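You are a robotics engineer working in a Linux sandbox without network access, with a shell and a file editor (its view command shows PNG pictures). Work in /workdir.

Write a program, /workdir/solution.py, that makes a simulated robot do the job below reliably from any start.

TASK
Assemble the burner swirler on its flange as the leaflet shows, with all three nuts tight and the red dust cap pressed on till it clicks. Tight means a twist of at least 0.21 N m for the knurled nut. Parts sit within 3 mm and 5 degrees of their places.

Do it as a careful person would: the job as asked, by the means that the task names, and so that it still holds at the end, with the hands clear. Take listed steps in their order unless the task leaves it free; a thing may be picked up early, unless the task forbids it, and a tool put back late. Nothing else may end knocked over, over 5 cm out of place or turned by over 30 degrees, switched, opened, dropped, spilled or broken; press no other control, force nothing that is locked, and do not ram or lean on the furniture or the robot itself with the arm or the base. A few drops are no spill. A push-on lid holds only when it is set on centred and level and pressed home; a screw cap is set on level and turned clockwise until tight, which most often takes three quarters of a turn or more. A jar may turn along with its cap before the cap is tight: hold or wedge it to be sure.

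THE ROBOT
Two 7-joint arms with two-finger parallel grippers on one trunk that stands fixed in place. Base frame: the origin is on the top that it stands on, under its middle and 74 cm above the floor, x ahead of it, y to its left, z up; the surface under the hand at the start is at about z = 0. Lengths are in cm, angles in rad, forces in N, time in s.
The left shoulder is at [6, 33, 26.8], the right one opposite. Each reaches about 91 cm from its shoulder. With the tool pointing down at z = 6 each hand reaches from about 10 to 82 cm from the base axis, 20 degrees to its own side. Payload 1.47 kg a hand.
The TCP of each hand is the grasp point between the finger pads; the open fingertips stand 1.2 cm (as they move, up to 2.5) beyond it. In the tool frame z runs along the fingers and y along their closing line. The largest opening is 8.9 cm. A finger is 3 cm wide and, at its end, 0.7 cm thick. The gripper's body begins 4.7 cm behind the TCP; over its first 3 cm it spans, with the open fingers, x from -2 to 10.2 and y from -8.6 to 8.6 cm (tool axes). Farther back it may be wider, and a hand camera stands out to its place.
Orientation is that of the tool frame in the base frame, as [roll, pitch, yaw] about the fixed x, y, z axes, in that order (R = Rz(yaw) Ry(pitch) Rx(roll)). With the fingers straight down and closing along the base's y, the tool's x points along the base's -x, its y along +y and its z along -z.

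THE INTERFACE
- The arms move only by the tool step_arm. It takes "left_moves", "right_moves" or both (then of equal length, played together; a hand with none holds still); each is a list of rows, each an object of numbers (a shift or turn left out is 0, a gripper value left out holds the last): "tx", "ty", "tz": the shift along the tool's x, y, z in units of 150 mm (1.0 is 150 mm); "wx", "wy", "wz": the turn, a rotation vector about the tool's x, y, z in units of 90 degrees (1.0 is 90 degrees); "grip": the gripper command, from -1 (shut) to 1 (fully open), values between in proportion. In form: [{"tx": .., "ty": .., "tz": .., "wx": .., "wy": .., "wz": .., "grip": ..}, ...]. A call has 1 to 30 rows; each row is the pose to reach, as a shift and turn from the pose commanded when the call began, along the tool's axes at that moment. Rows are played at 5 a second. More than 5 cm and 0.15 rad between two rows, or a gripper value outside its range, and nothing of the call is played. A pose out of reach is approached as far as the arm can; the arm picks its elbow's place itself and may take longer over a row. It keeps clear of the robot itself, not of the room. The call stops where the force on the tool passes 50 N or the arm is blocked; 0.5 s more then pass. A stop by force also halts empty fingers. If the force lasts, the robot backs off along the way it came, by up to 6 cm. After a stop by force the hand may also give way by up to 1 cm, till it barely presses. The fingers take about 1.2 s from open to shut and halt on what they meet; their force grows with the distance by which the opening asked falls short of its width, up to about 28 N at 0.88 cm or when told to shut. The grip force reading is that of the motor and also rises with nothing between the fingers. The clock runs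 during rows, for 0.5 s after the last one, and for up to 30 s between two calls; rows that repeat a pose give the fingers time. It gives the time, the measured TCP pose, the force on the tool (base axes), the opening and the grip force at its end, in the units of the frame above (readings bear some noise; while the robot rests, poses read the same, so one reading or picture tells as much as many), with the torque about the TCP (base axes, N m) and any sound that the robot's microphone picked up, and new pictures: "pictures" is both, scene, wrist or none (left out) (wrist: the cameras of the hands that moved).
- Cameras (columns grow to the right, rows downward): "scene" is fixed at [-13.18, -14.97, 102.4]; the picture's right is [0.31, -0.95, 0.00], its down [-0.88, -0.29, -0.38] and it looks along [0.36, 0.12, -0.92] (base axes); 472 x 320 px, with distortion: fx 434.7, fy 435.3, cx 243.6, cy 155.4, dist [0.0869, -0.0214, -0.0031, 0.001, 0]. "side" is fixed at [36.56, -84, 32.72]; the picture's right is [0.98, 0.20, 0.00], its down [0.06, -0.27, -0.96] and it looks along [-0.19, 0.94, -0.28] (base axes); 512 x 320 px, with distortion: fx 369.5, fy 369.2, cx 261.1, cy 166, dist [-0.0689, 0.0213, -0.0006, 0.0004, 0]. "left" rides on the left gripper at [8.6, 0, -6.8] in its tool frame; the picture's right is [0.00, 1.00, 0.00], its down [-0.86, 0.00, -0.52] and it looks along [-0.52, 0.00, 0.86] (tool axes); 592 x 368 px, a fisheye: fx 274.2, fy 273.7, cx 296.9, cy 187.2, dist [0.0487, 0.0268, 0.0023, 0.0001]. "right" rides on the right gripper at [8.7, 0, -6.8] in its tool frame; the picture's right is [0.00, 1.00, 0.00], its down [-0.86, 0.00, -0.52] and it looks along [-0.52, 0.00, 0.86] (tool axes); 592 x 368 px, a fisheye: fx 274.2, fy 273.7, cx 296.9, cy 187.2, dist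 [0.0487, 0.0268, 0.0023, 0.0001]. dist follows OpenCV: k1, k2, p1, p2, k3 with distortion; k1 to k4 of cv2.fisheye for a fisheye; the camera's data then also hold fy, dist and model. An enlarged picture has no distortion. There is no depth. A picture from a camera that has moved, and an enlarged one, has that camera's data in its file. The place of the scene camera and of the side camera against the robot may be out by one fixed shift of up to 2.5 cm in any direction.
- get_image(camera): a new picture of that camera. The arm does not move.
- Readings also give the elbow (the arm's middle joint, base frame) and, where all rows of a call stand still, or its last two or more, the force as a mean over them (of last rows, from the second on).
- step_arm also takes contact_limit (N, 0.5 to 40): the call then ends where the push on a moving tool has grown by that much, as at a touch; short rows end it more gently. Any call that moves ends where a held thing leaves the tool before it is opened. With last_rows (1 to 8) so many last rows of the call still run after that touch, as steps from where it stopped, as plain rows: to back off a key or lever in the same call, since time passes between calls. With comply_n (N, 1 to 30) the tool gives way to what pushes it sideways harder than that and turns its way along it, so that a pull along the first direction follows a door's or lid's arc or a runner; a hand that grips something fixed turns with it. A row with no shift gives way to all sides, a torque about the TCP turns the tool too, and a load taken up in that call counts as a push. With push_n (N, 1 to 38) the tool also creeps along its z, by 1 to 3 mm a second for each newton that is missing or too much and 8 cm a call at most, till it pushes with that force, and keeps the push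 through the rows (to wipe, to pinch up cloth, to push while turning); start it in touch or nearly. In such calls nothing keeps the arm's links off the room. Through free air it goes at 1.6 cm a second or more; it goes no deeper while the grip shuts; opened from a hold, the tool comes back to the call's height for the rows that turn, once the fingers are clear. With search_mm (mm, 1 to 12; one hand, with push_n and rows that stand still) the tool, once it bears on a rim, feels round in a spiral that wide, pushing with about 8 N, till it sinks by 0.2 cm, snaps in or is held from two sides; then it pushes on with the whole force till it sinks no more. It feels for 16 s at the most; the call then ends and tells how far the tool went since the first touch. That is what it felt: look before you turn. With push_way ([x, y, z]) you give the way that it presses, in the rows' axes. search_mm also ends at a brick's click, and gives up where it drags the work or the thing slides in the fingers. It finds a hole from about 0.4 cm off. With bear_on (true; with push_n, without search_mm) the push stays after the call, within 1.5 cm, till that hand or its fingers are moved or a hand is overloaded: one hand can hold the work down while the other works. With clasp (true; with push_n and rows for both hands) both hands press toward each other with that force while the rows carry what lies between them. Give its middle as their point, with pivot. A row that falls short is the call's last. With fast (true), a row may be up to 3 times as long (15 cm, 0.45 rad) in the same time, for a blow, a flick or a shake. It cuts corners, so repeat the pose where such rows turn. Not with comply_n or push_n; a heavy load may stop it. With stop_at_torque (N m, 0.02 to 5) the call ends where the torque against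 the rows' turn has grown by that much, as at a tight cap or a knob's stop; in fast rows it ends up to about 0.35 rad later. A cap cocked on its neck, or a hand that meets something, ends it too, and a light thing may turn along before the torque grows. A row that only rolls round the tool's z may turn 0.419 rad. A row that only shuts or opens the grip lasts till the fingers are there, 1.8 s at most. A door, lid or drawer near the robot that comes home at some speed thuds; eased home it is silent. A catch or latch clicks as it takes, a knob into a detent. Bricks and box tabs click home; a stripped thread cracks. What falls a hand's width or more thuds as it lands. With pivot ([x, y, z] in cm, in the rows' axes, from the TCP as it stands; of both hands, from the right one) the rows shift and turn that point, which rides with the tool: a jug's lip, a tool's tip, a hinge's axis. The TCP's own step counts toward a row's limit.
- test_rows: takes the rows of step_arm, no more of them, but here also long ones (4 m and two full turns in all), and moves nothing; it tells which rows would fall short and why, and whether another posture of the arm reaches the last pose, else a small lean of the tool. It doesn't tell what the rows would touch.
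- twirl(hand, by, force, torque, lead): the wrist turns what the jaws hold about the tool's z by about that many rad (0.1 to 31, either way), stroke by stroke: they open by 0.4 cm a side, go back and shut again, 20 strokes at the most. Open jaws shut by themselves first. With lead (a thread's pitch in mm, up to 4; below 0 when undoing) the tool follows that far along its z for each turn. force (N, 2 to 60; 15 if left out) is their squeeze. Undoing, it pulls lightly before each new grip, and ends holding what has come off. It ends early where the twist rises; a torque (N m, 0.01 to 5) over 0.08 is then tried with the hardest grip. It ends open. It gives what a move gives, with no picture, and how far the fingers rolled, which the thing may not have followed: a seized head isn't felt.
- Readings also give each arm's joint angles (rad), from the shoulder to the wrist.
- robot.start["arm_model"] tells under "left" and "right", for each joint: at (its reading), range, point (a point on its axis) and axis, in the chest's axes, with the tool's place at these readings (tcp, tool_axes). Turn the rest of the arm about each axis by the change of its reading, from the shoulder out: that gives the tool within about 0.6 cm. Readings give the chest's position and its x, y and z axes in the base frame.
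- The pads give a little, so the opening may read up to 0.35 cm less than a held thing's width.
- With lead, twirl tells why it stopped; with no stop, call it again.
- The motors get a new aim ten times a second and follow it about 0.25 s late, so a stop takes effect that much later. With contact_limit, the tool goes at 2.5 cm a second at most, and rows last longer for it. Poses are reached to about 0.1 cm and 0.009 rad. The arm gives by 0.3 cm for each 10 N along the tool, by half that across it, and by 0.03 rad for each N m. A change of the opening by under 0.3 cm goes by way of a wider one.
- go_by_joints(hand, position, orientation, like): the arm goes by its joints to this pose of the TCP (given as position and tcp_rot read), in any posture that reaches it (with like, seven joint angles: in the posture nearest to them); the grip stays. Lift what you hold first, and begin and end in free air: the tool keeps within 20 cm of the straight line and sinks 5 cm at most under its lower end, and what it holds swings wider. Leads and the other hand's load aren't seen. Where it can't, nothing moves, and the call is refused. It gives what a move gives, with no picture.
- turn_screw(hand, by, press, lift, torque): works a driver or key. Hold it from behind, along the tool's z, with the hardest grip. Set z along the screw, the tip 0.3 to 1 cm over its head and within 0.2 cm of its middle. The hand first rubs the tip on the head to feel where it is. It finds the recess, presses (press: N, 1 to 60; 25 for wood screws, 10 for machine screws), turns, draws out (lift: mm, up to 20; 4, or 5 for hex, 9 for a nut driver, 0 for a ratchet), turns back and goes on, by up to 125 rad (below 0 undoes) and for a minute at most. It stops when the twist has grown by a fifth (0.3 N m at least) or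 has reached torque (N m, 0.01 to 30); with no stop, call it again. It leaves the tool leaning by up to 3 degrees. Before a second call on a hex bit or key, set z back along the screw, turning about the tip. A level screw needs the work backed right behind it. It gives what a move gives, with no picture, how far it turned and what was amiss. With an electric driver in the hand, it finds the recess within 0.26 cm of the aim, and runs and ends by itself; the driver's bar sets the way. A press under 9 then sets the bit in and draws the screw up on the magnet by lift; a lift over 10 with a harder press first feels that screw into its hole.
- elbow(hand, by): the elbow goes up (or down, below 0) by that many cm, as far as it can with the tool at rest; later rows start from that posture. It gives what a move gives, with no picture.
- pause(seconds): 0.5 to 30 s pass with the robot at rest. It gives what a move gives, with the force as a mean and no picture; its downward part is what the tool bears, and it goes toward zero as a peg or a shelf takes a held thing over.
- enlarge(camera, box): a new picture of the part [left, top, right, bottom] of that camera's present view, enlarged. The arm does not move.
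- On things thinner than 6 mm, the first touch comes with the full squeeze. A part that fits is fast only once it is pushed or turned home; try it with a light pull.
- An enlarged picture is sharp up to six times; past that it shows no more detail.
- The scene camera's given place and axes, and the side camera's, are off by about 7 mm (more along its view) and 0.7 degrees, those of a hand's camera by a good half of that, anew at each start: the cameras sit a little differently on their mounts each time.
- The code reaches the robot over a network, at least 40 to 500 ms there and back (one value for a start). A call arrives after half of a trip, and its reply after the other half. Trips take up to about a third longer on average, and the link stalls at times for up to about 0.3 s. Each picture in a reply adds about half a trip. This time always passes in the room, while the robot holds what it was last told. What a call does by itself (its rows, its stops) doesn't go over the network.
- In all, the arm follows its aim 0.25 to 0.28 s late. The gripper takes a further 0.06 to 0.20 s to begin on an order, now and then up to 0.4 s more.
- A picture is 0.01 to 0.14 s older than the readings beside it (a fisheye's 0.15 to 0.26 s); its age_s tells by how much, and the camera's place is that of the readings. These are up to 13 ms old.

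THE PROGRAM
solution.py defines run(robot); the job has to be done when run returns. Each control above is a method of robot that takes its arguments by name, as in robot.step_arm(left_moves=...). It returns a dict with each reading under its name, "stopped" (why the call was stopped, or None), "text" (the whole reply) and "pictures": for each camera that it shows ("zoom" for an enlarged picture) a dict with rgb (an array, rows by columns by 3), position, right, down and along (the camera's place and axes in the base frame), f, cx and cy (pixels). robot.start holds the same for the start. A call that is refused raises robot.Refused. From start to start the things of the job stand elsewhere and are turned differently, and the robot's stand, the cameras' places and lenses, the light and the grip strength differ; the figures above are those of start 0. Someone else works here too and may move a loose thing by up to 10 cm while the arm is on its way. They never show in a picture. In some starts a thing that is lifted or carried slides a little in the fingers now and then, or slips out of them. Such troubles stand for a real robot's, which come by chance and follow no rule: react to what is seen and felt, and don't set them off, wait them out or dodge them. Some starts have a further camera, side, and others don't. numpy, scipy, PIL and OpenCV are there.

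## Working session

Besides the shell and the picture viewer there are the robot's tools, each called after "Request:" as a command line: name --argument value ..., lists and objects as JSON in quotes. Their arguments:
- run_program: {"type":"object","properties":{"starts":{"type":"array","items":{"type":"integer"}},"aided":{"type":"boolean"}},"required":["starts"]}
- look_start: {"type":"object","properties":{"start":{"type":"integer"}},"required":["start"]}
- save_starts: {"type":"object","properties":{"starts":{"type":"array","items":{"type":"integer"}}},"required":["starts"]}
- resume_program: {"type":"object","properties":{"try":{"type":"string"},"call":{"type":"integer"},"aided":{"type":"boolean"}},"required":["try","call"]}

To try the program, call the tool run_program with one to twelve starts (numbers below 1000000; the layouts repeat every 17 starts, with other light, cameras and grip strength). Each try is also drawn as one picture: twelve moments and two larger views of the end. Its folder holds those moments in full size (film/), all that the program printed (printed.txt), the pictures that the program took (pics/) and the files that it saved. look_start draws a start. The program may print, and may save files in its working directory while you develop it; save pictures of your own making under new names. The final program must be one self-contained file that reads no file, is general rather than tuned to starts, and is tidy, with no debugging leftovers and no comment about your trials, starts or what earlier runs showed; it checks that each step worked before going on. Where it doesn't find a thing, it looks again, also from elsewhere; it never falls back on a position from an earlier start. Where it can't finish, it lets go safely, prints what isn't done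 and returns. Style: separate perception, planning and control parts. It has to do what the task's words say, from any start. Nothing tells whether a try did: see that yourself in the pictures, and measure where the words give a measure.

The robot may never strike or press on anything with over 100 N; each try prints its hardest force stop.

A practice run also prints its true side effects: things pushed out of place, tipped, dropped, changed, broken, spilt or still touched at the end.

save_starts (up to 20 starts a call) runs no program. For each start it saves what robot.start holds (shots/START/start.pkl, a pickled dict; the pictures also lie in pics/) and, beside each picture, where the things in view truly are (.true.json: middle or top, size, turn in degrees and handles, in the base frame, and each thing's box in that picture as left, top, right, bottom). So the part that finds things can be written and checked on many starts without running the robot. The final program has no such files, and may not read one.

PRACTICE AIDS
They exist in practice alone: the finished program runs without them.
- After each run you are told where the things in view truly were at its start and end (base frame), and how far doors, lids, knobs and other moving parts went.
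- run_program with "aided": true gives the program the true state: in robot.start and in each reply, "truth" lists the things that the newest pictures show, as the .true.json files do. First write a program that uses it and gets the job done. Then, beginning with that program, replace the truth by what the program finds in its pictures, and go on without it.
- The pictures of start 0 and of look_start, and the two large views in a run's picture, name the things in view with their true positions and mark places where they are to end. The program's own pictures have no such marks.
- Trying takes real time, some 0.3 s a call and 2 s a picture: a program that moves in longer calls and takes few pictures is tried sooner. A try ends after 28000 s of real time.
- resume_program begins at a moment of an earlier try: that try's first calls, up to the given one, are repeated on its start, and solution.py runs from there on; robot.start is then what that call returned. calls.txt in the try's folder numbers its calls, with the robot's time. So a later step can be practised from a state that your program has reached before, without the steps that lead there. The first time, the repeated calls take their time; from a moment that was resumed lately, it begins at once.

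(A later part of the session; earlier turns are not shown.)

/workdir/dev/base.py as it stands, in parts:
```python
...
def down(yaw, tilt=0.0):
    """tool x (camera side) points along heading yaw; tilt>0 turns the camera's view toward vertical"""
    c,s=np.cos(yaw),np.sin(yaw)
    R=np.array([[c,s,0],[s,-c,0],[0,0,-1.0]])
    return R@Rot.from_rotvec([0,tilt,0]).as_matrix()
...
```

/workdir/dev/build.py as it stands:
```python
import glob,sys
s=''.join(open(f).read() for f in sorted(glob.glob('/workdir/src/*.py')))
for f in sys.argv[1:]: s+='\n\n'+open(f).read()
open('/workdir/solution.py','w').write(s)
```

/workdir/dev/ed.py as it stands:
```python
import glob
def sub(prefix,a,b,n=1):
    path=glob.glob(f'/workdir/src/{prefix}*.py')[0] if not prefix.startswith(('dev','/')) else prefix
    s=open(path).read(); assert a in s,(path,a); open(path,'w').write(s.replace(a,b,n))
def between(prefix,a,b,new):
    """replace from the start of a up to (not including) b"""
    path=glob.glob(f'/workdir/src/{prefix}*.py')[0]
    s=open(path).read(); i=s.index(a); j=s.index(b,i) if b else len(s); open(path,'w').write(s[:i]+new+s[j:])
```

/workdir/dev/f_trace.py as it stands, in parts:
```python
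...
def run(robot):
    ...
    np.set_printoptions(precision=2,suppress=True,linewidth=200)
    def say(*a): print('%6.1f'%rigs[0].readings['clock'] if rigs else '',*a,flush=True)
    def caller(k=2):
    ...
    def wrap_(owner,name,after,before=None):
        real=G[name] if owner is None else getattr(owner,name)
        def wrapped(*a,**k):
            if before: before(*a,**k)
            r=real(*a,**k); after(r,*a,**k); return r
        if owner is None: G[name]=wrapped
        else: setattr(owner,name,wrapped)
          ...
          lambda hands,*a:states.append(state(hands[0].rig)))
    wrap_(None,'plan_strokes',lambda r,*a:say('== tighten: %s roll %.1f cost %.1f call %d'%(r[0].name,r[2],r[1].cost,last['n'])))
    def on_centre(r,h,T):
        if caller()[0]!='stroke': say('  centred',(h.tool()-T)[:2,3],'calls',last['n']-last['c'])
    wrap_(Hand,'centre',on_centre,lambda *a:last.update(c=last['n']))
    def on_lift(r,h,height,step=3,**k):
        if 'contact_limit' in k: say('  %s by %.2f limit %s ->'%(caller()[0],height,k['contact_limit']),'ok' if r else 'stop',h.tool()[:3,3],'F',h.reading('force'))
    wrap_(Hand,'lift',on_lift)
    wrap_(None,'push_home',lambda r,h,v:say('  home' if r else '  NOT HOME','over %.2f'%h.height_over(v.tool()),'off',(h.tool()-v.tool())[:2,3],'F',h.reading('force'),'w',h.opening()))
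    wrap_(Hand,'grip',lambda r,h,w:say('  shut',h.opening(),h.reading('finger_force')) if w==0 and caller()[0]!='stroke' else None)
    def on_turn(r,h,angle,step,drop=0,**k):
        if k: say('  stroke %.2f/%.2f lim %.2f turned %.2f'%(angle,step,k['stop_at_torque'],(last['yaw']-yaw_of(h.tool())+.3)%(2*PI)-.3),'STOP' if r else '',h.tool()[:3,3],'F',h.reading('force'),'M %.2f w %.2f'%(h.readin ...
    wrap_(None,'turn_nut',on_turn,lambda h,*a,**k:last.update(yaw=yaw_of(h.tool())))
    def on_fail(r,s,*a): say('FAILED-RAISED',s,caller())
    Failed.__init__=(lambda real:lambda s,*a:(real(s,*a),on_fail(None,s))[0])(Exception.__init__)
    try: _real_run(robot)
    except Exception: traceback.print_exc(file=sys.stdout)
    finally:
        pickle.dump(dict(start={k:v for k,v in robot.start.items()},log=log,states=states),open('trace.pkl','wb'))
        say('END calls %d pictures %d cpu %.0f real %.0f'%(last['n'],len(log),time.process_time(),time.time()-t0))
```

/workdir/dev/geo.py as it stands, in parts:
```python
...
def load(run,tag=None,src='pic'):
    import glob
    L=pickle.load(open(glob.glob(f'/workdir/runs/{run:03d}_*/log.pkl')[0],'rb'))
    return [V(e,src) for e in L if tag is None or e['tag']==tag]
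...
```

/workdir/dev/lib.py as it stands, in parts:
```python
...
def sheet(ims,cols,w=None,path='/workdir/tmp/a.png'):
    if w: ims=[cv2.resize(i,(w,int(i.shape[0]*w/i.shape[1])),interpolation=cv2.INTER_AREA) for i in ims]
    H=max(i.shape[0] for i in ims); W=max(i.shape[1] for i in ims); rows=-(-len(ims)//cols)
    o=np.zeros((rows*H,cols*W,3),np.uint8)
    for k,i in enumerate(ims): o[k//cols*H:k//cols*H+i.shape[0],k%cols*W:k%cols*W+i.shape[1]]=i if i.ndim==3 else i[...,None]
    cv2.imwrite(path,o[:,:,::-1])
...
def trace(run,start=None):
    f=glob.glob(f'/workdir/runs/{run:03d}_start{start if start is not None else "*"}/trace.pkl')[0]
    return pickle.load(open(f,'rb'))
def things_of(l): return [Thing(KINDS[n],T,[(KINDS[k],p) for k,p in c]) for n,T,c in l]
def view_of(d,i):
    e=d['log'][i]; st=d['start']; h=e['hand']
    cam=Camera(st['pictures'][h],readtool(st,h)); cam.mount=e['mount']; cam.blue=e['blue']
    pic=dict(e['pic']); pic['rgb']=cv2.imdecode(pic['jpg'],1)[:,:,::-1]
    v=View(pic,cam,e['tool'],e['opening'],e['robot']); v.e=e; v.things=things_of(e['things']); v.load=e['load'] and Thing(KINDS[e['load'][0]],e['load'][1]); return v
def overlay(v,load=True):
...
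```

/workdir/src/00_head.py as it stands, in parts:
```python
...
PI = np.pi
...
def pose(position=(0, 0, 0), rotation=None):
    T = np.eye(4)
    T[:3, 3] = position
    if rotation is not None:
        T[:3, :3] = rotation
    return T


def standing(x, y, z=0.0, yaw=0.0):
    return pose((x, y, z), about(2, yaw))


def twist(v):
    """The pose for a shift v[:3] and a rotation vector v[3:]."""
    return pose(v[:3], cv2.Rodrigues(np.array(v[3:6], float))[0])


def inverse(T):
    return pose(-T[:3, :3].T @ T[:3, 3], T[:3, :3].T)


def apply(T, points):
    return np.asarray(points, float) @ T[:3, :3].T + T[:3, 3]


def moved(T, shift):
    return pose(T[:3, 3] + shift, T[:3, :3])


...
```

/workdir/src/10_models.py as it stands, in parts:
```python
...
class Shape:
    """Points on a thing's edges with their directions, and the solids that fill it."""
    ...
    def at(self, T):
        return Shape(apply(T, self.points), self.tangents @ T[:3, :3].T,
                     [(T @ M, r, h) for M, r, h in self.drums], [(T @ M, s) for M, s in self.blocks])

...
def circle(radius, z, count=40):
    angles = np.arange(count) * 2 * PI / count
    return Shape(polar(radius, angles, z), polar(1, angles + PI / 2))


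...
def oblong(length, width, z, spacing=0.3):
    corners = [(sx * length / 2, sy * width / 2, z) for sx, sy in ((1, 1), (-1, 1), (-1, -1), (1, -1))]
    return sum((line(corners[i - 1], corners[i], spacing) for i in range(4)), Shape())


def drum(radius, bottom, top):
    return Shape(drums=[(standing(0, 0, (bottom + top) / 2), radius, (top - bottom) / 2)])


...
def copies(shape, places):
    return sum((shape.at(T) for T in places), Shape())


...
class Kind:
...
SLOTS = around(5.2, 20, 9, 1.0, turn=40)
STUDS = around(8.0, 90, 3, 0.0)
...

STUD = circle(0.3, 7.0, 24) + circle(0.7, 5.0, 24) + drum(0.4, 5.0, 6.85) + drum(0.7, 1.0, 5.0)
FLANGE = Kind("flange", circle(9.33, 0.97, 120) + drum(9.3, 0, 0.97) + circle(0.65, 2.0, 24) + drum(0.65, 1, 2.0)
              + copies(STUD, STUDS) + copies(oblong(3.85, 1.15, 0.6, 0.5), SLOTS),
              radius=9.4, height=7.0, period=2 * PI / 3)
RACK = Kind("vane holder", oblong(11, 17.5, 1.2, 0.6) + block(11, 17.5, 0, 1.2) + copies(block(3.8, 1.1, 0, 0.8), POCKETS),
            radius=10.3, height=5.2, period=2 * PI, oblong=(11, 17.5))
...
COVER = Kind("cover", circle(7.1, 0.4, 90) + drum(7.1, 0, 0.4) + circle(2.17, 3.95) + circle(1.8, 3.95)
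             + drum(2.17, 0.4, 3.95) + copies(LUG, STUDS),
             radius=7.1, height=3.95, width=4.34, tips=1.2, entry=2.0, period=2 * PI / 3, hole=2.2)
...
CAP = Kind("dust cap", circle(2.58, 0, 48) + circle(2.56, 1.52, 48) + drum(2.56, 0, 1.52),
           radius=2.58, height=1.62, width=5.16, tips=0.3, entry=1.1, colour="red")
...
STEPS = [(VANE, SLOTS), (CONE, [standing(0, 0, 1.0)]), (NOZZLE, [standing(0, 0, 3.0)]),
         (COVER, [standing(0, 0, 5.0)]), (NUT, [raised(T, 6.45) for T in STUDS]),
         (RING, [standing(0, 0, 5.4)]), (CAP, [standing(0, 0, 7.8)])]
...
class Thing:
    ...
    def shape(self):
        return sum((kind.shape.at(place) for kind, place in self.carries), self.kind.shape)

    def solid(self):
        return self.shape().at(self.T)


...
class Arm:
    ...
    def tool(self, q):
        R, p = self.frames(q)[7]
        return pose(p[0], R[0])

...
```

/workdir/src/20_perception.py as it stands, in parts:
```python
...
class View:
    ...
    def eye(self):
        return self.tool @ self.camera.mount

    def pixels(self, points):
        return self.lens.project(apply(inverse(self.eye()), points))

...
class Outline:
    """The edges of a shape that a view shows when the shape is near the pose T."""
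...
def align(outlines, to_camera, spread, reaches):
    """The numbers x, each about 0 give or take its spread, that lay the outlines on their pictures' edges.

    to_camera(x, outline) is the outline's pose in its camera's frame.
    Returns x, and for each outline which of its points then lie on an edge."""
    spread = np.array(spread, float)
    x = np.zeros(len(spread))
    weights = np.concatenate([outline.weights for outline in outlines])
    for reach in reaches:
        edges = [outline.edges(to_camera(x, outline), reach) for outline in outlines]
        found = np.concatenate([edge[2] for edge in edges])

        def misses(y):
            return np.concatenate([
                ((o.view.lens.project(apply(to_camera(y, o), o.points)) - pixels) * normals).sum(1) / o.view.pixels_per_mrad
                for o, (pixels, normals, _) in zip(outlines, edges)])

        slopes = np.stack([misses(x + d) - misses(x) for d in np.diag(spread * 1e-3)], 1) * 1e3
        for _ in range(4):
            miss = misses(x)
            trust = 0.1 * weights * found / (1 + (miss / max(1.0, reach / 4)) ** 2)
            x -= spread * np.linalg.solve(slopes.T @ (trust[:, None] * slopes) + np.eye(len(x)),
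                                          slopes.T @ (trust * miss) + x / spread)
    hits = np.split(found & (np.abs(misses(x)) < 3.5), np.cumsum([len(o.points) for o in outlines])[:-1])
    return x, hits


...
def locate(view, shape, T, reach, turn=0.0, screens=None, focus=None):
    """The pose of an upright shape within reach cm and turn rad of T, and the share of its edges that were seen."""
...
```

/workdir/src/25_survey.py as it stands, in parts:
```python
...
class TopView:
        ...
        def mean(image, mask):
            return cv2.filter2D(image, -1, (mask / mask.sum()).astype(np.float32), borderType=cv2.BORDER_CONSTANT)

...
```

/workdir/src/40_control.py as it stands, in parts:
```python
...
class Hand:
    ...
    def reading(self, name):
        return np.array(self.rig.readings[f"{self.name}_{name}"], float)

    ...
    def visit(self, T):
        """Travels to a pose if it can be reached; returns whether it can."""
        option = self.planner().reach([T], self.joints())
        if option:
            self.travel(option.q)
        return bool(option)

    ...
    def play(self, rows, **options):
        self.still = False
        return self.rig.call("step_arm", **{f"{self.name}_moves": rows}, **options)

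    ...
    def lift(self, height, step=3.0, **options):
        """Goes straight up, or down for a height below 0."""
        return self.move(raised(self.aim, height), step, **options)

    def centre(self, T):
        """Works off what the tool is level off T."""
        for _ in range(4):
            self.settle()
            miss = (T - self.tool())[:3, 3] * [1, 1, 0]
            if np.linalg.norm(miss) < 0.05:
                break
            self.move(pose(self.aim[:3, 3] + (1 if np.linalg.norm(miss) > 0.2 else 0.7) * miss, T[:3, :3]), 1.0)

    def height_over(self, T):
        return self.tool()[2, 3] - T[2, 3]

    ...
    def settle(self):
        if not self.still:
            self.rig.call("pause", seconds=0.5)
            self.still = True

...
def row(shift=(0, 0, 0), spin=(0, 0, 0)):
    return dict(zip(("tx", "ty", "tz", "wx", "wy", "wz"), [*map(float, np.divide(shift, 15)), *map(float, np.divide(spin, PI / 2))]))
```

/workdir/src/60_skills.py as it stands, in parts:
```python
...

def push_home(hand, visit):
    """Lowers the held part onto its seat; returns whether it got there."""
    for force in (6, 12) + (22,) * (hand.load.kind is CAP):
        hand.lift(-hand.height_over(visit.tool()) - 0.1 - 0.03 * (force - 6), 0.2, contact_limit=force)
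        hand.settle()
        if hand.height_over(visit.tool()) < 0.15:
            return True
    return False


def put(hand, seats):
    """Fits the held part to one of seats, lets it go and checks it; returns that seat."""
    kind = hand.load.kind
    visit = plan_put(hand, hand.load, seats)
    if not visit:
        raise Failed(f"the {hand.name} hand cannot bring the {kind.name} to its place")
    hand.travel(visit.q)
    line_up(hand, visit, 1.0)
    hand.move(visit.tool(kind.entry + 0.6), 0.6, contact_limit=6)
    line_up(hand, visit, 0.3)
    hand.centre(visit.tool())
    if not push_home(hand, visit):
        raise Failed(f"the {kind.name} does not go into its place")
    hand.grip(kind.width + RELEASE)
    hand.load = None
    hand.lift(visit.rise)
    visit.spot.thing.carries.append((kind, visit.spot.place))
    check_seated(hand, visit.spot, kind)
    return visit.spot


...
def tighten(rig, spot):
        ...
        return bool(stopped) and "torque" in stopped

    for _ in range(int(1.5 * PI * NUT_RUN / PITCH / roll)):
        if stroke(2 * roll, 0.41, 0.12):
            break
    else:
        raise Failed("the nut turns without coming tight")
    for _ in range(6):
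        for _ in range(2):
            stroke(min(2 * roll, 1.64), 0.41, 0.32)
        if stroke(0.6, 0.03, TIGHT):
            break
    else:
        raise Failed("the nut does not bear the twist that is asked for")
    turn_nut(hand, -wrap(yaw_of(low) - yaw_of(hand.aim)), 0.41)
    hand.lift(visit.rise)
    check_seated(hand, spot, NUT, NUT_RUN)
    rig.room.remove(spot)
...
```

View /workdir/tmp/a.png

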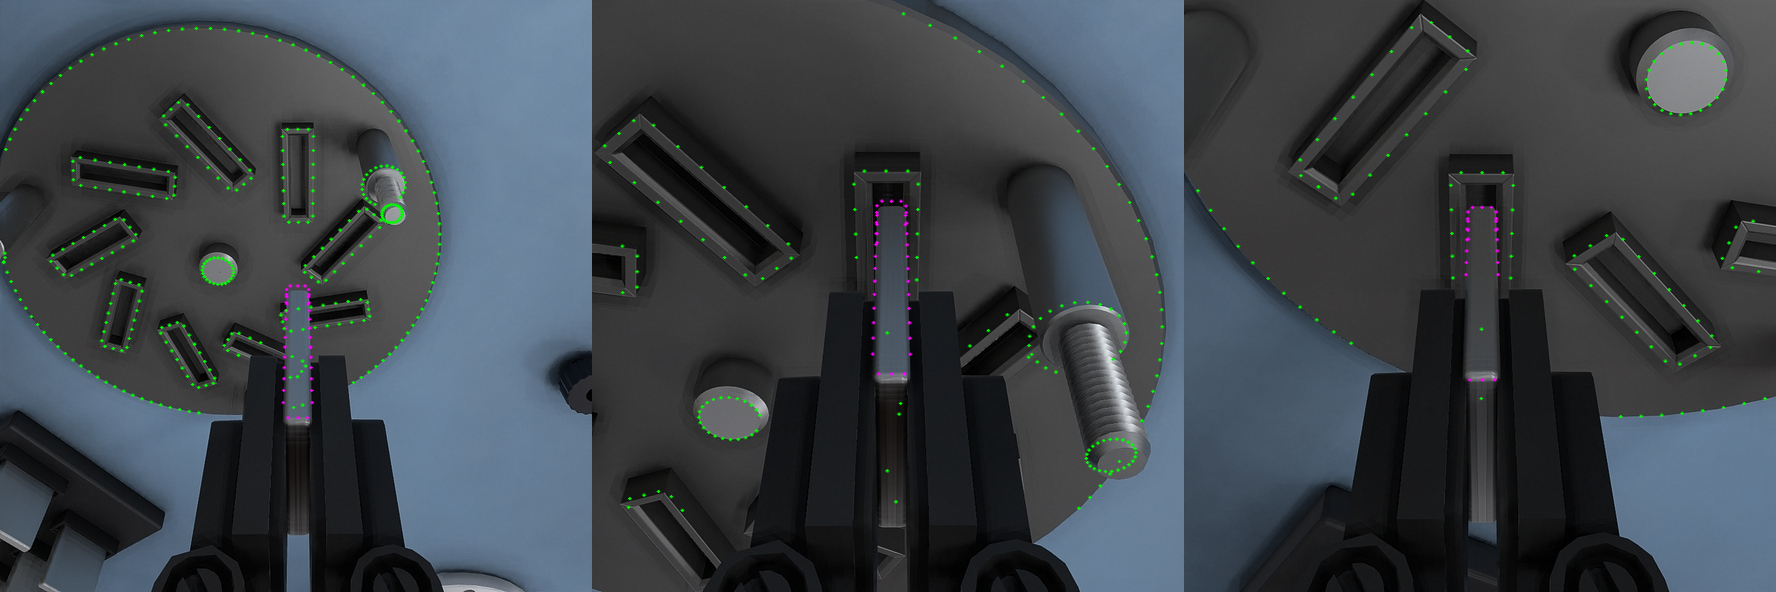

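```bash
cd /workdir/dev && cat > shapefit.py <<'E'
from lib import *
def affine(p): M=np.diag([1+p[0],1+p[1],1,1.]); M[2,3]=p[2]; return M
def shapefit(items,features,solids,free_cam=True,pose_spread=(.05,.05,.01),reaches=(10,7,5,4,3),zs=0.3,verbose=True):
    """items: (view,T,screens); features: name->(shape at origin, places, round?)"""
    names=list(features); hands=sorted({id(v.e['mount']) if 0 else v.e['hand'] for v,_,_ in items})
    outs=[]
    for k,(v,T,scr) in enumerate(items):
        for fi,n in enumerate(names):
            sh,places,rnd=features[n]
            for P in places:
                o=Outline(v,sh,T@P,solids.at(T)+(scr or Shape()))
                if len(o.points)>2: o.k,o.fi,o.P,o.rnd=k,fi,P,rnd; outs.append(o)
    nf=3*len(names); nc=6*len(hands)
    def to_cam(x,o):
        v,T,_=items[o.k]; p=x[3*o.fi:3*o.fi+3].copy()
        if o.rnd: p[1]=p[0]
        c=x[nf+6*hands.index(v.e['hand']):][:6]; d=x[nf+nc+3*o.k:][:3]
        return inverse(v.eye()@twist(c))@moved(T,(d[0],d[1],0))@standing(0,0,0,d[2])@o.P@affine(p)
    spread=[.1,.1,zs]*len(names)+([.1]*3+[.005]*3 if free_cam else [1e-5]*6)*len(hands)+list(pose_spread)*len(items)
    x,hits=align(outs,to_cam,spread,reaches)
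    for fi,n in enumerate(names):
        sh,_,rnd=features[n]; ext=np.abs(sh.points[:,:2]).max(0); p=x[3*fi:3*fi+3]; h=np.concatenate([hh for hh,o in zip(hits,outs) if o.fi==fi] or [[0]])
        print('%-12s'%n,('r %.3f'%(ext[0]*(1+p[0])) if rnd else 'size %.3f %.3f'%tuple(2*ext*(1+p[:2]))),'z %.3f'%(sh.points[:,2].mean()+p[2]),'hits %.2f of %d'%(h.mean(),len(h)))
    if verbose: print('cam',x[nf:nf+nc].reshape(-1,6).round(3).tolist()); print('pose sd',x[nf+nc:].reshape(-1,3).std(0).round(3))
    return x
E
cat > t4.py <<'E'
from shapefit import *
d=trace(21); final={e['hand']:e['mount'] for e in d['log']}
items=[]
F=[t for t in things_of(d['log'][-1]['things']) if t.kind is FLANGE][0]
for i,e in enumerate(d['log']):
    if 'calibrate_hand' in e['by'] or e['by'][0]=='line_up':
        v=view_of(d,i); v.camera.mount=final[e['hand']]
        scr=sum((k.shape.at(F.T@p) for k,p in v.things[0].carries),v.load.solid().at(v.tool) if v.load else Shape())
        items.append((v,locate(v,FLANGE.shape,F.T,0.2,0.02,scr)[0],scr))
I=[pose()]
feats=dict(rim=(circle(9.33,.97,120),I,1),pin=(circle(.55,2.0,24),I,1),pinlow=(circle(.65,1.85,24),I,1),studtop=(circle(.28,7,16),STUDS,1),shoulder=(circle(.65,5,24),STUDS,1),
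  slot=(oblong(3.85,1.15,.6,.5),SLOTS,0),inner=(oblong(3.3,.6,.4,.5),SLOTS,0))
shapefit(items,feats,drum(9.2,0,.9)+copies(drum(.35,5,6.8)+drum(.55,1,4.9),STUDS)+drum(.55,1,1.75))
v=view_of(d,35); sheet([cv2.resize(v.rgb[0:330,80:592].astype(np.uint8),None,fx=2.4,fy=2.4,interpolation=cv2.INTER_CUBIC)*2],1)
E
python3 t4.py
```

```text
rim          r 9.323 z 0.984 hits 0.97 of 1801
pin          r 0.657 z 1.965 hits 0.98 of 432
pinlow       r 0.658 z 1.964 hits 0.97 of 430
studtop      r 0.296 z 7.044 hits 0.75 of 736
shoulder     r 0.624 z 4.867 hits 0.83 of 915
slot         size 3.810 1.177 z 0.572 hits 0.93 of 2904
inner        size 3.471 0.682 z 0.436 hits 0.91 of 2606
cam [[-0.004, -0.003, 0.009, 0.0, 0.0, 0.0], [-0.001, -0.002, -0.011, 0.0, -0.0, 0.001]]
pose sd [0.01 0.01 0.  ]
```

View /workdir/tmp/a.png

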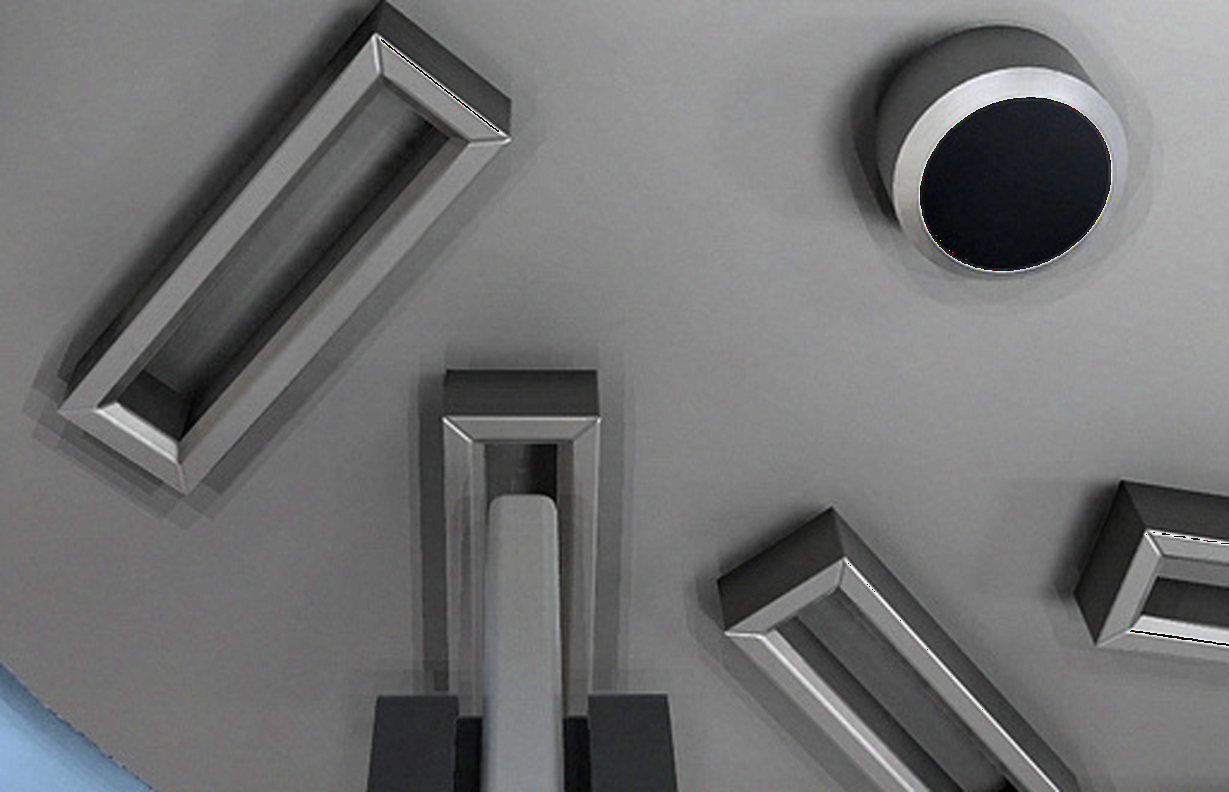

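```bash
cd /workdir/dev && python3 - <<'E'
s=open('t4.py').read()
i=s.index('feats=')
s=s[:i]+'''feats=dict(rim=(circle(9.32,.98,120),I,1),pin=(circle(.65,2.0,24),I,1),pinlow=(circle(.8,1.85,24),I,1),studtop=(circle(.28,7,16),STUDS,1),studlow=(circle(.4,6.9,16),STUDS,1),shoulder=(circle(.6,4.95,24),STUDS,1),
  slot=(oblong(3.9,1.2,.6,.5),SLOTS,0),inner=(oblong(3.3,.6,.45,.5),SLOTS,0))
shapefit(items,feats,drum(9.2,0,.9)+copies(drum(.3,5,6.8)+drum(.5,1,4.8),STUDS)+drum(.7,1,1.7),reaches=(4,3,3,2,2))
'''
open('t4.py','w').write(s)
E
python3 t4.py
```

```text
rim          r 9.285 z 1.053 hits 0.96 of 1810
pin          r 0.656 z 2.027 hits 0.97 of 430
pinlow       r 0.772 z 1.740 hits 0.91 of 427
studtop      r 0.298 z 7.017 hits 0.64 of 736
studlow      r 0.366 z 6.937 hits 0.74 of 736
shoulder     r 0.580 z 4.879 hits 0.77 of 938
slot         size 3.864 1.172 z 0.674 hits 0.98 of 2905
inner        size 3.381 0.679 z 0.537 hits 0.95 of 2605
cam [[0.021, 0.034, 0.043, 0.001, -0.001, 0.002], [0.027, 0.043, 0.019, 0.001, -0.002, 0.003]]
pose sd [0.01 0.01 0.  ]
```

```bash
cd /workdir/dev && python3 - <<'E'
from ed import *
between('10','STUD = circle','RACK = Kind','''STUD = circle(0.3, 7.0, 16) + circle(0.6, 4.88, 20) + drum(0.4, 4.88, 6.85) + drum(0.6, 1.0, 4.88)
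PIN = circle(0.655, 2.0, 24) + circle(0.78, 1.78, 24) + drum(0.78, 1.0, 1.78)
SLOT = oblong(3.85, 1.17, 0.62, 0.5) + oblong(3.38, 0.68, 0.48, 0.5)
FLANGE = Kind("flange", circle(9.31, 1.0, 120) + drum(9.3, 0, 0.98) + PIN + copies(STUD, STUDS) + copies(SLOT, SLOTS),
              radius=9.4, height=7.0, period=2 * PI / 3)
''')
sub('10',"(COVER, [standing(0, 0, 5.0)])","(COVER, [standing(0, 0, 4.95)])")
between('60','def push_home(','def put(','''def push_home(hand, visit):
    """Lowers the held part onto its seat, feeling round for it where it catches; returns whether it got there."""
    def home():
        hand.settle()
        return hand.height_over(visit.tool()) < 0.18

    hand.lift(-hand.height_over(visit.tool()) - 0.1, 0.2, contact_limit=5)
    for width in (2, 4):
        if home():
            return True
        hand.feel_in(width, 18 if hand.load.kind is CAP else 9)
    return home()


''')
sub('40','''    def height_over(''','''    def feel_in(self, width, force):
        """Feels round in a spiral of that width in mm till what it holds sinks, and then pushes it down."""
        self.play([row()] * 3, push_n=force, search_mm=width, push_way=(-self.aim[2, :3]).tolist())
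        self.aim = self.tool()

    def height_over(''')
sub('40',"        for _ in range(4):\n            self.settle()","        for _ in range(2):\n            self.settle()")
sub('40',"np.linalg.norm(miss) < 0.05","np.linalg.norm(miss) < 0.06")
sub('/workdir/dev/f_trace.py',"    wrap_(None,'push_home'","    wrap_(Hand,'feel_in',lambda r,h,*a:say('  felt',a,h.tool()[:3,3],h.reading('force'),h.rig.readings['stopped'],[(k,v) for k,v in h.rig.readings.items() if not k.startswith(('left','right','chest','clock','text','stopped','pictures','truth'))]))\n    wrap_(None,'push_home'")
sub('/workdir/dev/f_trace.py',"def say(*a): print('%6.1f'%rigs[0].readings['clock'] if rigs else '',*a,flush=True)","out=open('trace.txt','w')\n    def say(*a): print('%6.1f'%rigs[0].readings['clock'] if rigs else '',*a,file=out,flush=True)")
sub('/workdir/dev/f_trace.py',"        say('END calls","        print('calls',last['n'],'real %.0f'%(time.time()-t0))\n        say('END calls")
E
cd .. && python3 dev/build.py dev/f_trace.py
```

```text
(no output)
```

Request:
run_program --starts '[15]' --aided true

```text
start 15: the program ran to its end; ended at 446 s after 262 calls; force stops 0; side effects: bs vane6 is still touched; picture: runs/022_start15/film.png
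truly, at the start (base frame, cm): burner flange middle [35.2, 16.3, 3.5], turned -74.0 degrees; swirl vane middle [40.3, 47.0, 3.2], turned -16.0 degrees; swirl vane middle [39.3, 43.5, 3.2], turned -16.0 degrees; swirl vane middle [38.3, 40.1, 3.2], turned -16.0 degrees; swirl vane middle [37.4, 36.6, 3.2], turned -16.0 degrees; swirl vane middle [36.4, 33.1, 3.2], turned -16.0 degrees; swirl vane middle [34.6, 46.7, 3.2], turned -16.0 degrees; swirl vane middle [33.6, 43.3, 3.2], turned -16.0 degrees; swirl vane middle [32.7, 39.8, 3.2], turned -16.0 degrees; swirl vane middle [31.7, 36.3, 3.2], turned -16.0 degrees; hub cone middle [23.2, 52.8, 1.6], turned 40.0 degrees; fuel nozzle middle [40.4, 59.6, 1.6], turned 179.0 degrees; outlet cover middle [19.1, -7.4, 2.0], turned 97.0 degrees; copper seal ring middle [32.1, 59.2, 0.5], turned -84.0 degrees; knurled nut middle [16.6, 11.8, 0.8], turned -52.0 degrees; knurled nut middle [47.1, -20.3, 0.8], turned 122.0 degrees
truly, at the end (base frame, cm): burner flange middle [35.2, 16.3, 3.5], turned -74.0 degrees; swirl vane middle [40.3, 47.0, 3.2], turned -16.0 degrees; swirl vane middle [37.3, 21.1, 3.0], turned -74.0 degrees; swirl vane middle [31.6, 12.4, 3.0], turned -95.0 degrees; swirl vane middle [34.9, 11.0, 3.0], turned -54.0 degrees; swirl vane middle [29.9, 15.5, 3.3], turned -133.0 degrees; swirl vane middle [33.7, 21.3, 3.0], turned -34.0 degrees; swirl vane middle [30.9, 19.2, 3.0], turned 6.0 degrees; swirl vane middle [32.6, 39.8, 3.2], turned -16.0 degrees; swirl vane middle [31.7, 36.3, 3.2], turned -16.0 degrees; hub cone middle [23.2, 52.8, 1.6], turned 40.0 degrees; fuel nozzle middle [40.4, 59.6, 1.6], turned 179.0 degrees; outlet cover middle [19.1, -7.4, 2.0], turned 97.0 degrees; copper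 seal ring middle [32.1, 59.2, 0.5], turned -84.0 degrees; knurled nut middle [16.6, 11.8, 0.8], turned -52.0 degrees; knurled nut middle [47.1, -20.3, 0.8], turned 122.0 degrees
Not done: the vane does not go into its place.
calls 262 real 351
```

```bash
cd /workdir && grep -E "push_home|felt|home|HOME|centred|line_up" runs/022_start15/trace.txt | grep -v sight_load | cut -c1-330 | tail -48
```

```text
 188.1   centred [ 0.03 -0.02] calls 2
 197.4   see #29 sight/line_up q=0.93 d=[-0.03 -0.02  0.  ] yaw -0.001 lean 0.000
 203.6   see #30 sight/line_up q=0.90 d=[-0.01  0.02  0.  ] yaw 0.002 lean 0.000
 203.6   centred [-0.02 -0.04] calls 0
 205.9   push_home by -1.35 limit 5 -> stop [37.32 20.94  6.13] F [ 0.8  1.1 -0.4]
 209.9   felt (2, 9) [37.23 21.05  5.55] [ 0.3 -0.6  1.1] stopped in row 3 (left hand): it sank and bears again, or is held from two sides; the commanded pose is now the measured one [('the left tool went since the first touch', [-0.14, 0.09, -0.54])]
 211.1   home over -0.02 off [-0.07  0.09] F [-0.7 -0.4  1. ] w 0.46
 228.1   centred [ 0.05 -0.05] calls 3
 238.2   see #34 sight/line_up q=0.95 d=[0.02 0.01 0.  ] yaw 0.001 lean 0.000
 245.3   see #35 sight/line_up q=0.73 d=[0.   0.04 0.  ] yaw -0.002 lean 0.000
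 248.8   centred [-0.05  0.05] calls 3
 250.7   push_home by -1.27 limit 5 -> stop [31.64 12.59  5.95] F [ 0.  -0.2  0.9]
 256.7   felt (2, 9) [31.7  12.52  5.43] [0.6 0.5 0.4] stopped in row 3 (left hand): it sank and bears again, or is held from two sides; the commanded pose is now the measured one [('the left tool went since the first touch', [0.03, 0.01, -0.53])]
 258.1   home over 0.01 off [0.   0.03] F [ 0.  -0.3  0.1] w 0.48
 274.7   centred [0.06 0.02] calls 3
 284.5   see #39 sight/line_up q=0.94 d=[ 0.   -0.05  0.  ] yaw 0.001 lean 0.000
 290.9   see #40 sight/line_up q=0.77 d=[-0.06  0.02  0.  ] yaw 0.004 lean 0.000
 294.4   centred [-0.05  0.05] calls 3
 296.4   push_home by -1.30 limit 5 -> stop [34.89 11.06  5.98] F [-0.4  0.9  0.2]
 315.3   felt (2, 9) [34.89 11.03  5.4 ] [-0.2  3.2  6.9] None [('the left tool went since the first touch', [-0.03, -0.05, -0.03])]
 316.6   home over -0.07 off [-0.08 -0.07] F [1.1 3.4 5.8] w 0.48
 330.9   centred [0.01 0.04] calls 0
 340.8   see #44 sight/line_up q=0.92 d=[ 0.11 -0.05  0.  ] yaw -0.002 lean 0.000
 347.2   see #45 sight/line_up q=0.84 d=[-0.03  0.    0.  ] yaw -0.001 lean 0.000
 347.2   centred [-0.04  0.01] calls 0
 349.8   push_home by -1.29 limit 5 -> ok [33.83 21.23  5.42] F [-0.6 -0.3  1.4]
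 351.0   home over -0.02 off [ 0.03 -0.04] F [ 0.3 -0.1  0.7] w 0.49
 367.8   centred [0.06 0.06] calls 3
 377.9   see #49 sight/line_up q=0.88 d=[0.   0.02 0.  ] yaw -0.004 lean 0.000
 384.2   see #50 sight/line_up q=0.73 d=[0.03 0.09 0.  ] yaw 0.005 lean 0.000
 387.7   centred [0.07 0.  ] calls 3
 390.4   push_home by -1.42 limit 5 -> stop [29.32 14.78  6.26] F [ 0.3 -0.3  0.9]
 391.6   home over -0.17 off [0.14 0.  ] F [0.1 0.  0.3] w 0.5
 408.8   centred [ 0.05 -0.06] calls 3
 418.4   see #54 sight/line_up q=0.82 d=[-0.03 -0.09  0.  ] yaw 0.001 lean 0.000
 424.9   see #55 sight/line_up q=0.75 d=[-0.01 -0.05  0.  ] yaw -0.011 lean 0.000
 428.5   centred [-0.03  0.08] calls 3
 429.8   push_home by -1.33 limit 5 -> stop [30.67 19.28  6.55] F [ 0.  -0.1  0.9]
 438.2   felt (2, 9) [30.85 19.16  5.84] [ 0.4 -0.2  1.1] stopped in row 3 (left hand): it sank and bears again, or is held from two sides; the commanded pose is now the measured one [('the left tool went since the first touch', [0.15, -0.11, -0.71])]
 445.1   felt (4, 9) [30.91 19.31  5.83] [-0.9 -1.5  1. ] stopped in row 3 (left hand): it sank and bears again, or is held from two sides; the commanded pose is now the measured one [('the left tool went since the first touch', [0.03, 0.14, -0.01])]
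 446.3   NOT HOME over 0.32 off [0.22 0.1 ] F [-0.4 -1.4  0.7] w 0.45
```

```bash
cd /workdir && awk '$1>354' runs/022_start15/trace.txt | cut -c1-170; cd dev; python3 -c "
from lib import *
d=trace(22); sheet([overlay(view_of(d,i)) for i in (49,50,51,54,55,45)],3)"
```

```text
 355.4   see #46 check_seated/put q=0.97 d=[-0.03  0.05  0.  ] yaw -0.005 lean 0.000
 355.4 == vane: left at [36.43 33.09] tilt 0 heading -16 cost 0.9 1.7 call 204
 360.1   see #47 sight/come_down q=1.00 d=[-0.04  0.02  0.  ] yaw 0.000 lean 0.000
 364.3   see #48 sight/come_down q=0.99 d=[ 0.05 -0.02  0.  ] yaw 0.001 lean 0.000
 367.8   centred [0.06 0.06] calls 3
 370.4   come_down by -2.95 limit 5 -> ok [36.41 33.1   5.71] F [ 0.3  0.2 -0.1]
 371.7   shut 0.5 20.3
 377.9   see #49 sight_load/line_up q=1.00 d=[0.08 0.19 0.  ] yaw 0.018 lean 0.004
 377.9   see #49 sight_load/line_up q=0.78 d=[ 0.48  0.62 -1.05] yaw 0.002 lean 0.108
 377.9   see #49 sight/line_up q=0.88 d=[0.   0.02 0.  ] yaw -0.004 lean 0.000
 384.2   see #50 sight_load/line_up q=0.93 d=[-0.02  0.01  0.  ] yaw 0.018 lean 0.003
 384.2   see #50 sight/line_up q=0.73 d=[0.03 0.09 0.  ] yaw 0.005 lean 0.000
 387.7   centred [0.07 0.  ] calls 3
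 390.4   push_home by -1.42 limit 5 -> stop [29.32 14.78  6.26] F [ 0.3 -0.3  0.9]
 391.6   home over -0.17 off [0.14 0.  ] F [0.1 0.  0.3] w 0.5
 395.8   see #51 check_seated/put q=0.94 d=[0.04 0.02 0.  ] yaw 0.004 lean 0.000
 395.8 == vane: left at [33.69 43.21] tilt 0 heading -16 cost 1.3 2.0 call 233
 401.1   see #52 sight/come_down q=0.95 d=[0.03 0.   0.  ] yaw -0.003 lean 0.000
 405.2   see #53 sight/come_down q=0.92 d=[-0.03  0.01  0.  ] yaw 0.005 lean 0.000
 408.8   centred [ 0.05 -0.06] calls 3
 411.3   come_down by -2.97 limit 5 -> ok [33.64 43.1   5.72] F [-0.1  0.4  0. ]
 412.6   shut 0.45 20.2
 418.4   see #54 sight_load/line_up q=0.92 d=[ 0.14 -0.04  0.  ] yaw 0.012 lean 0.001
 418.4   see #54 sight/line_up q=0.82 d=[-0.03 -0.09  0.  ] yaw 0.001 lean 0.000
 424.9   see #55 sight_load/line_up q=0.91 d=[ 0.02 -0.03  0.  ] yaw 0.023 lean 0.000
 424.9   see #55 sight/line_up q=0.75 d=[-0.01 -0.05  0.  ] yaw -0.011 lean 0.000
 428.5   centred [-0.03  0.08] calls 3
 429.8   push_home by -1.33 limit 5 -> stop [30.67 19.28  6.55] F [ 0.  -0.1  0.9]
 438.2 STOPPED step_arm stopped in row 3 (left hand): it sank and bears again, or is held from two sides; the commanded pose is now the measured one
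 438.2   felt (2, 9) [30.85 19.16  5.84] [ 0.4 -0.2  1.1] stopped in row 3 (left hand): it sank and bears again, or is held from two sides; the commanded pose is now the 
 445.1 STOPPED step_arm stopped in row 3 (left hand): it sank and bears again, or is held from two sides; the commanded pose is now the measured one
 445.1   felt (4, 9) [30.91 19.31  5.83] [-0.9 -1.5  1. ] stopped in row 3 (left hand): it sank and bears again, or is held from two sides; the commanded pose is now the 
 446.3   NOT HOME over 0.32 off [0.22 0.1 ] F [-0.4 -1.4  0.7] w 0.45
 446.3 FAILED-RAISED the vane does not go into its place ['put', 'fit_one', 'assemble', 'run']
 446.3 END calls 262 pictures 56 cpu 49 real 351
```

View /workdir/tmp/a.png

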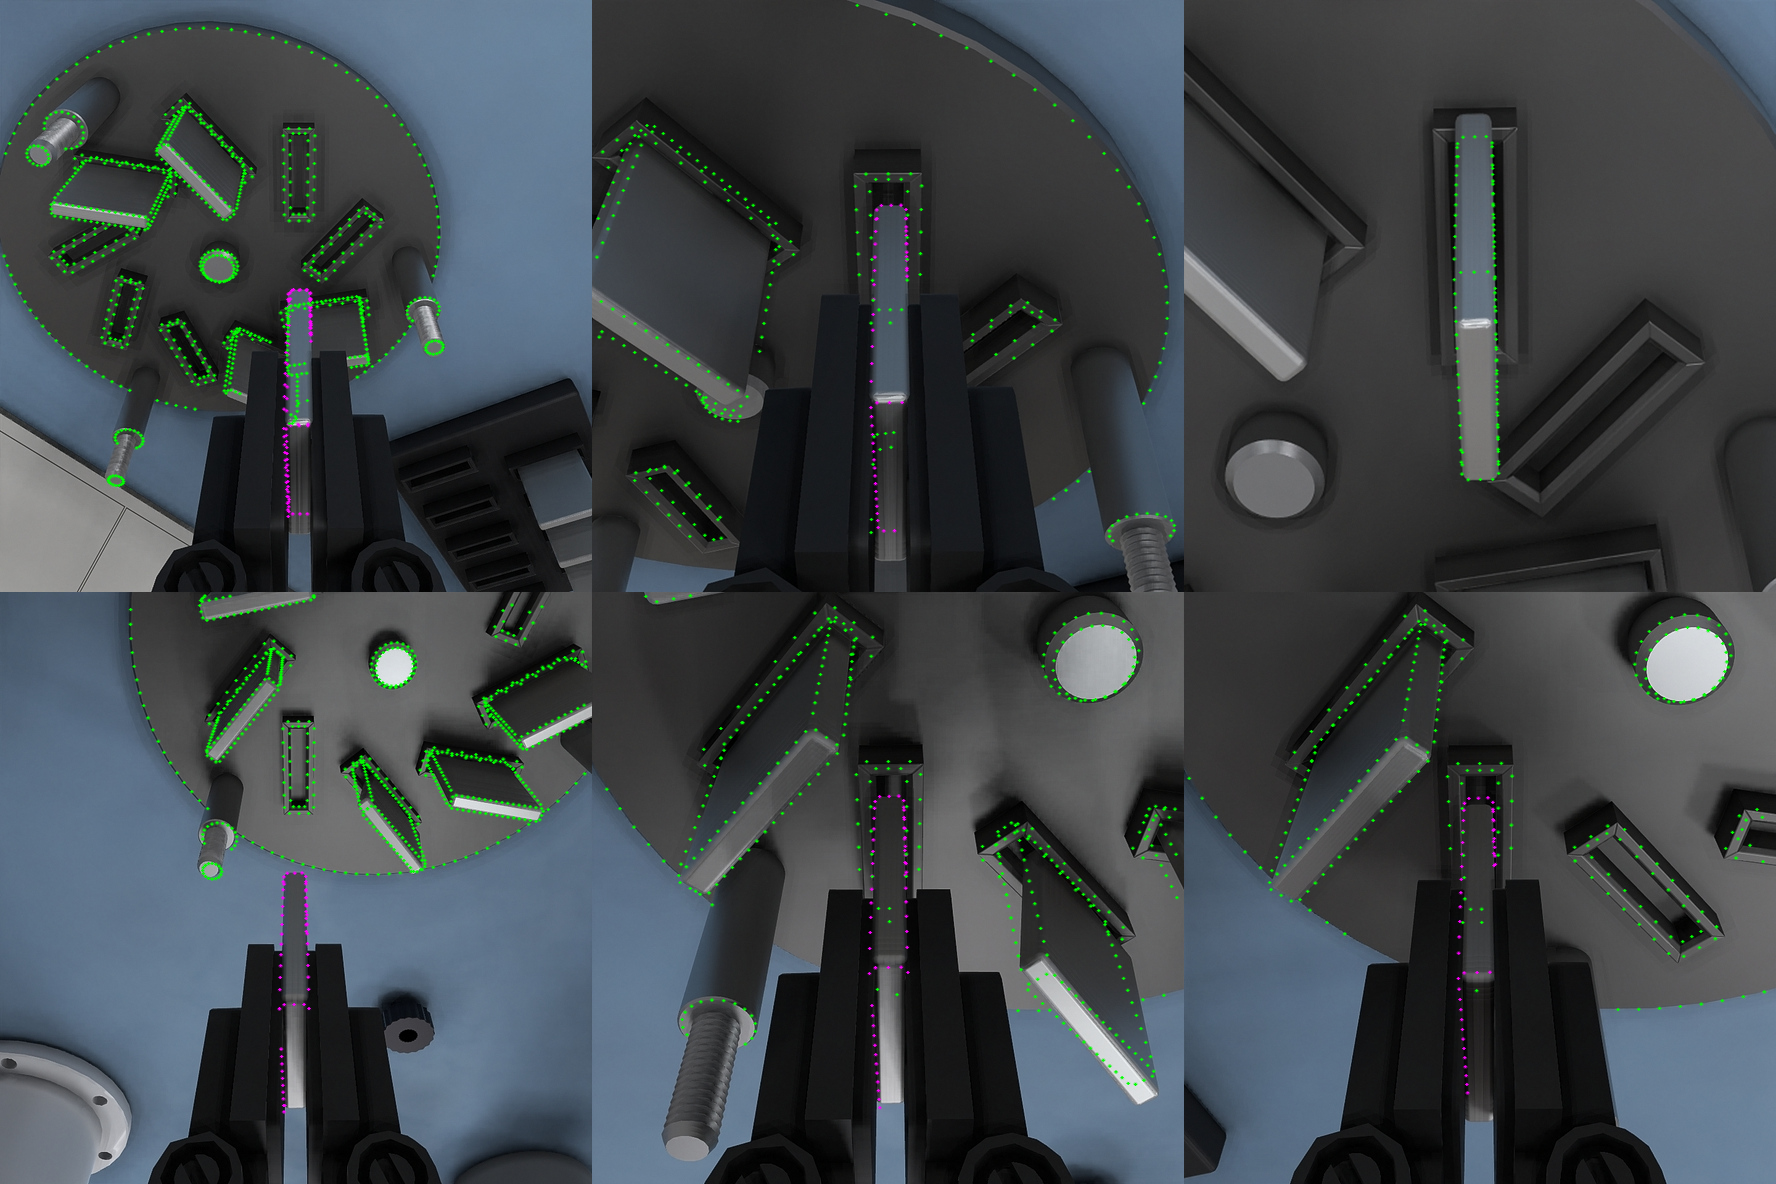

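```bash
cd /workdir/dev && cat >> lib.py <<'E'
def held_truth(e):
    ts=[t for t in e['truth'] or [] if np.linalg.norm(np.array(t['centre'])-e['tool'][:3,3])<5.0]
    return min(ts,key=lambda t:np.linalg.norm(np.array(t['centre'])-e['tool'][:3,3]),default=None)
E
python3 -c "
from lib import *
d=trace(22)
for i,e in enumerate(d['log']):
    if e['load']:
        t=held_truth(e); print(i,apply(inverse(e['tool']),t['centre']),t['tilt'],t['size'],t['foot_top_z'],'tcp z %.2f'%e['tool'][2,3],e['opening'])
ims=[]
for i in (30,45,49,55,40,35):
    v=view_of(d,i); c=v.pixels(apply(v.tool,[0,0,2.5])); s=v.lens.focal[0]/700
    M=np.array([[s/1.5,0,c[0]-90*s],[0,s/1.5,c[1]-200*s]]); ims.append(np.clip(cv2.warpAffine(v.rgb,M,(270,700),flags=cv2.WARP_INVERSE_MAP|cv2.INTER_CUBIC)**.8*4,0,255).astype(np.uint8))
sheet(ims,6)"
```

```text
29 [-0.02 -0.05  2.59] 0 [3.2, 0.5, 4.0] [11.5, 15.5] tcp z 16.09 0.46
30 [ 0.03 -0.01  2.52] 0 [3.2, 0.5, 4.0] [2.3, 6.3] tcp z 6.82 0.46
34 [ 0.05 -0.01  2.44] 0 [3.2, 0.5, 4.0] [11.5, 15.5] tcp z 15.94 0.48
35 [0.09 0.04 2.36] 0 [3.2, 0.5, 4.0] [2.3, 6.3] tcp z 6.66 0.48
39 [ 0.08 -0.02  2.4 ] 0 [3.2, 0.5, 4.0] [11.6, 15.6] tcp z 16.00 0.48
40 [0.   0.03 2.43] 0 [3.2, 0.5, 4.0] [2.2, 6.2] tcp z 6.63 0.48
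44 [-0.16  0.01  2.45] 0 [3.2, 0.5, 4.0] [11.5, 15.5] tcp z 15.95 0.49
45 [-0.06  0.02  2.43] 0 [3.2, 0.5, 4.0] [2.2, 6.2] tcp z 6.63 0.49
49 [-0.08 -0.01  2.49] 0 [3.2, 0.5, 4.0] [11.5, 15.5] tcp z 15.99 0.5
50 [-0.06 -0.02  2.5 ] 6 [3.2, 0.5, 4.0] [3.1, 7.4] tcp z 7.68 0.5
54 [-0.04 -0.03  2.8 ] 0 [3.2, 0.5, 4.0] [11.1, 15.2] tcp z 16.00 0.45
55 [-0.04 -0.08  2.81] 0 [3.2, 0.5, 4.0] [1.9, 6.0] tcp z 6.81 0.45<string>:10: RuntimeWarning: invalid value encountered in power
<string>:10: RuntimeWarning: invalid value encountered in cast
```

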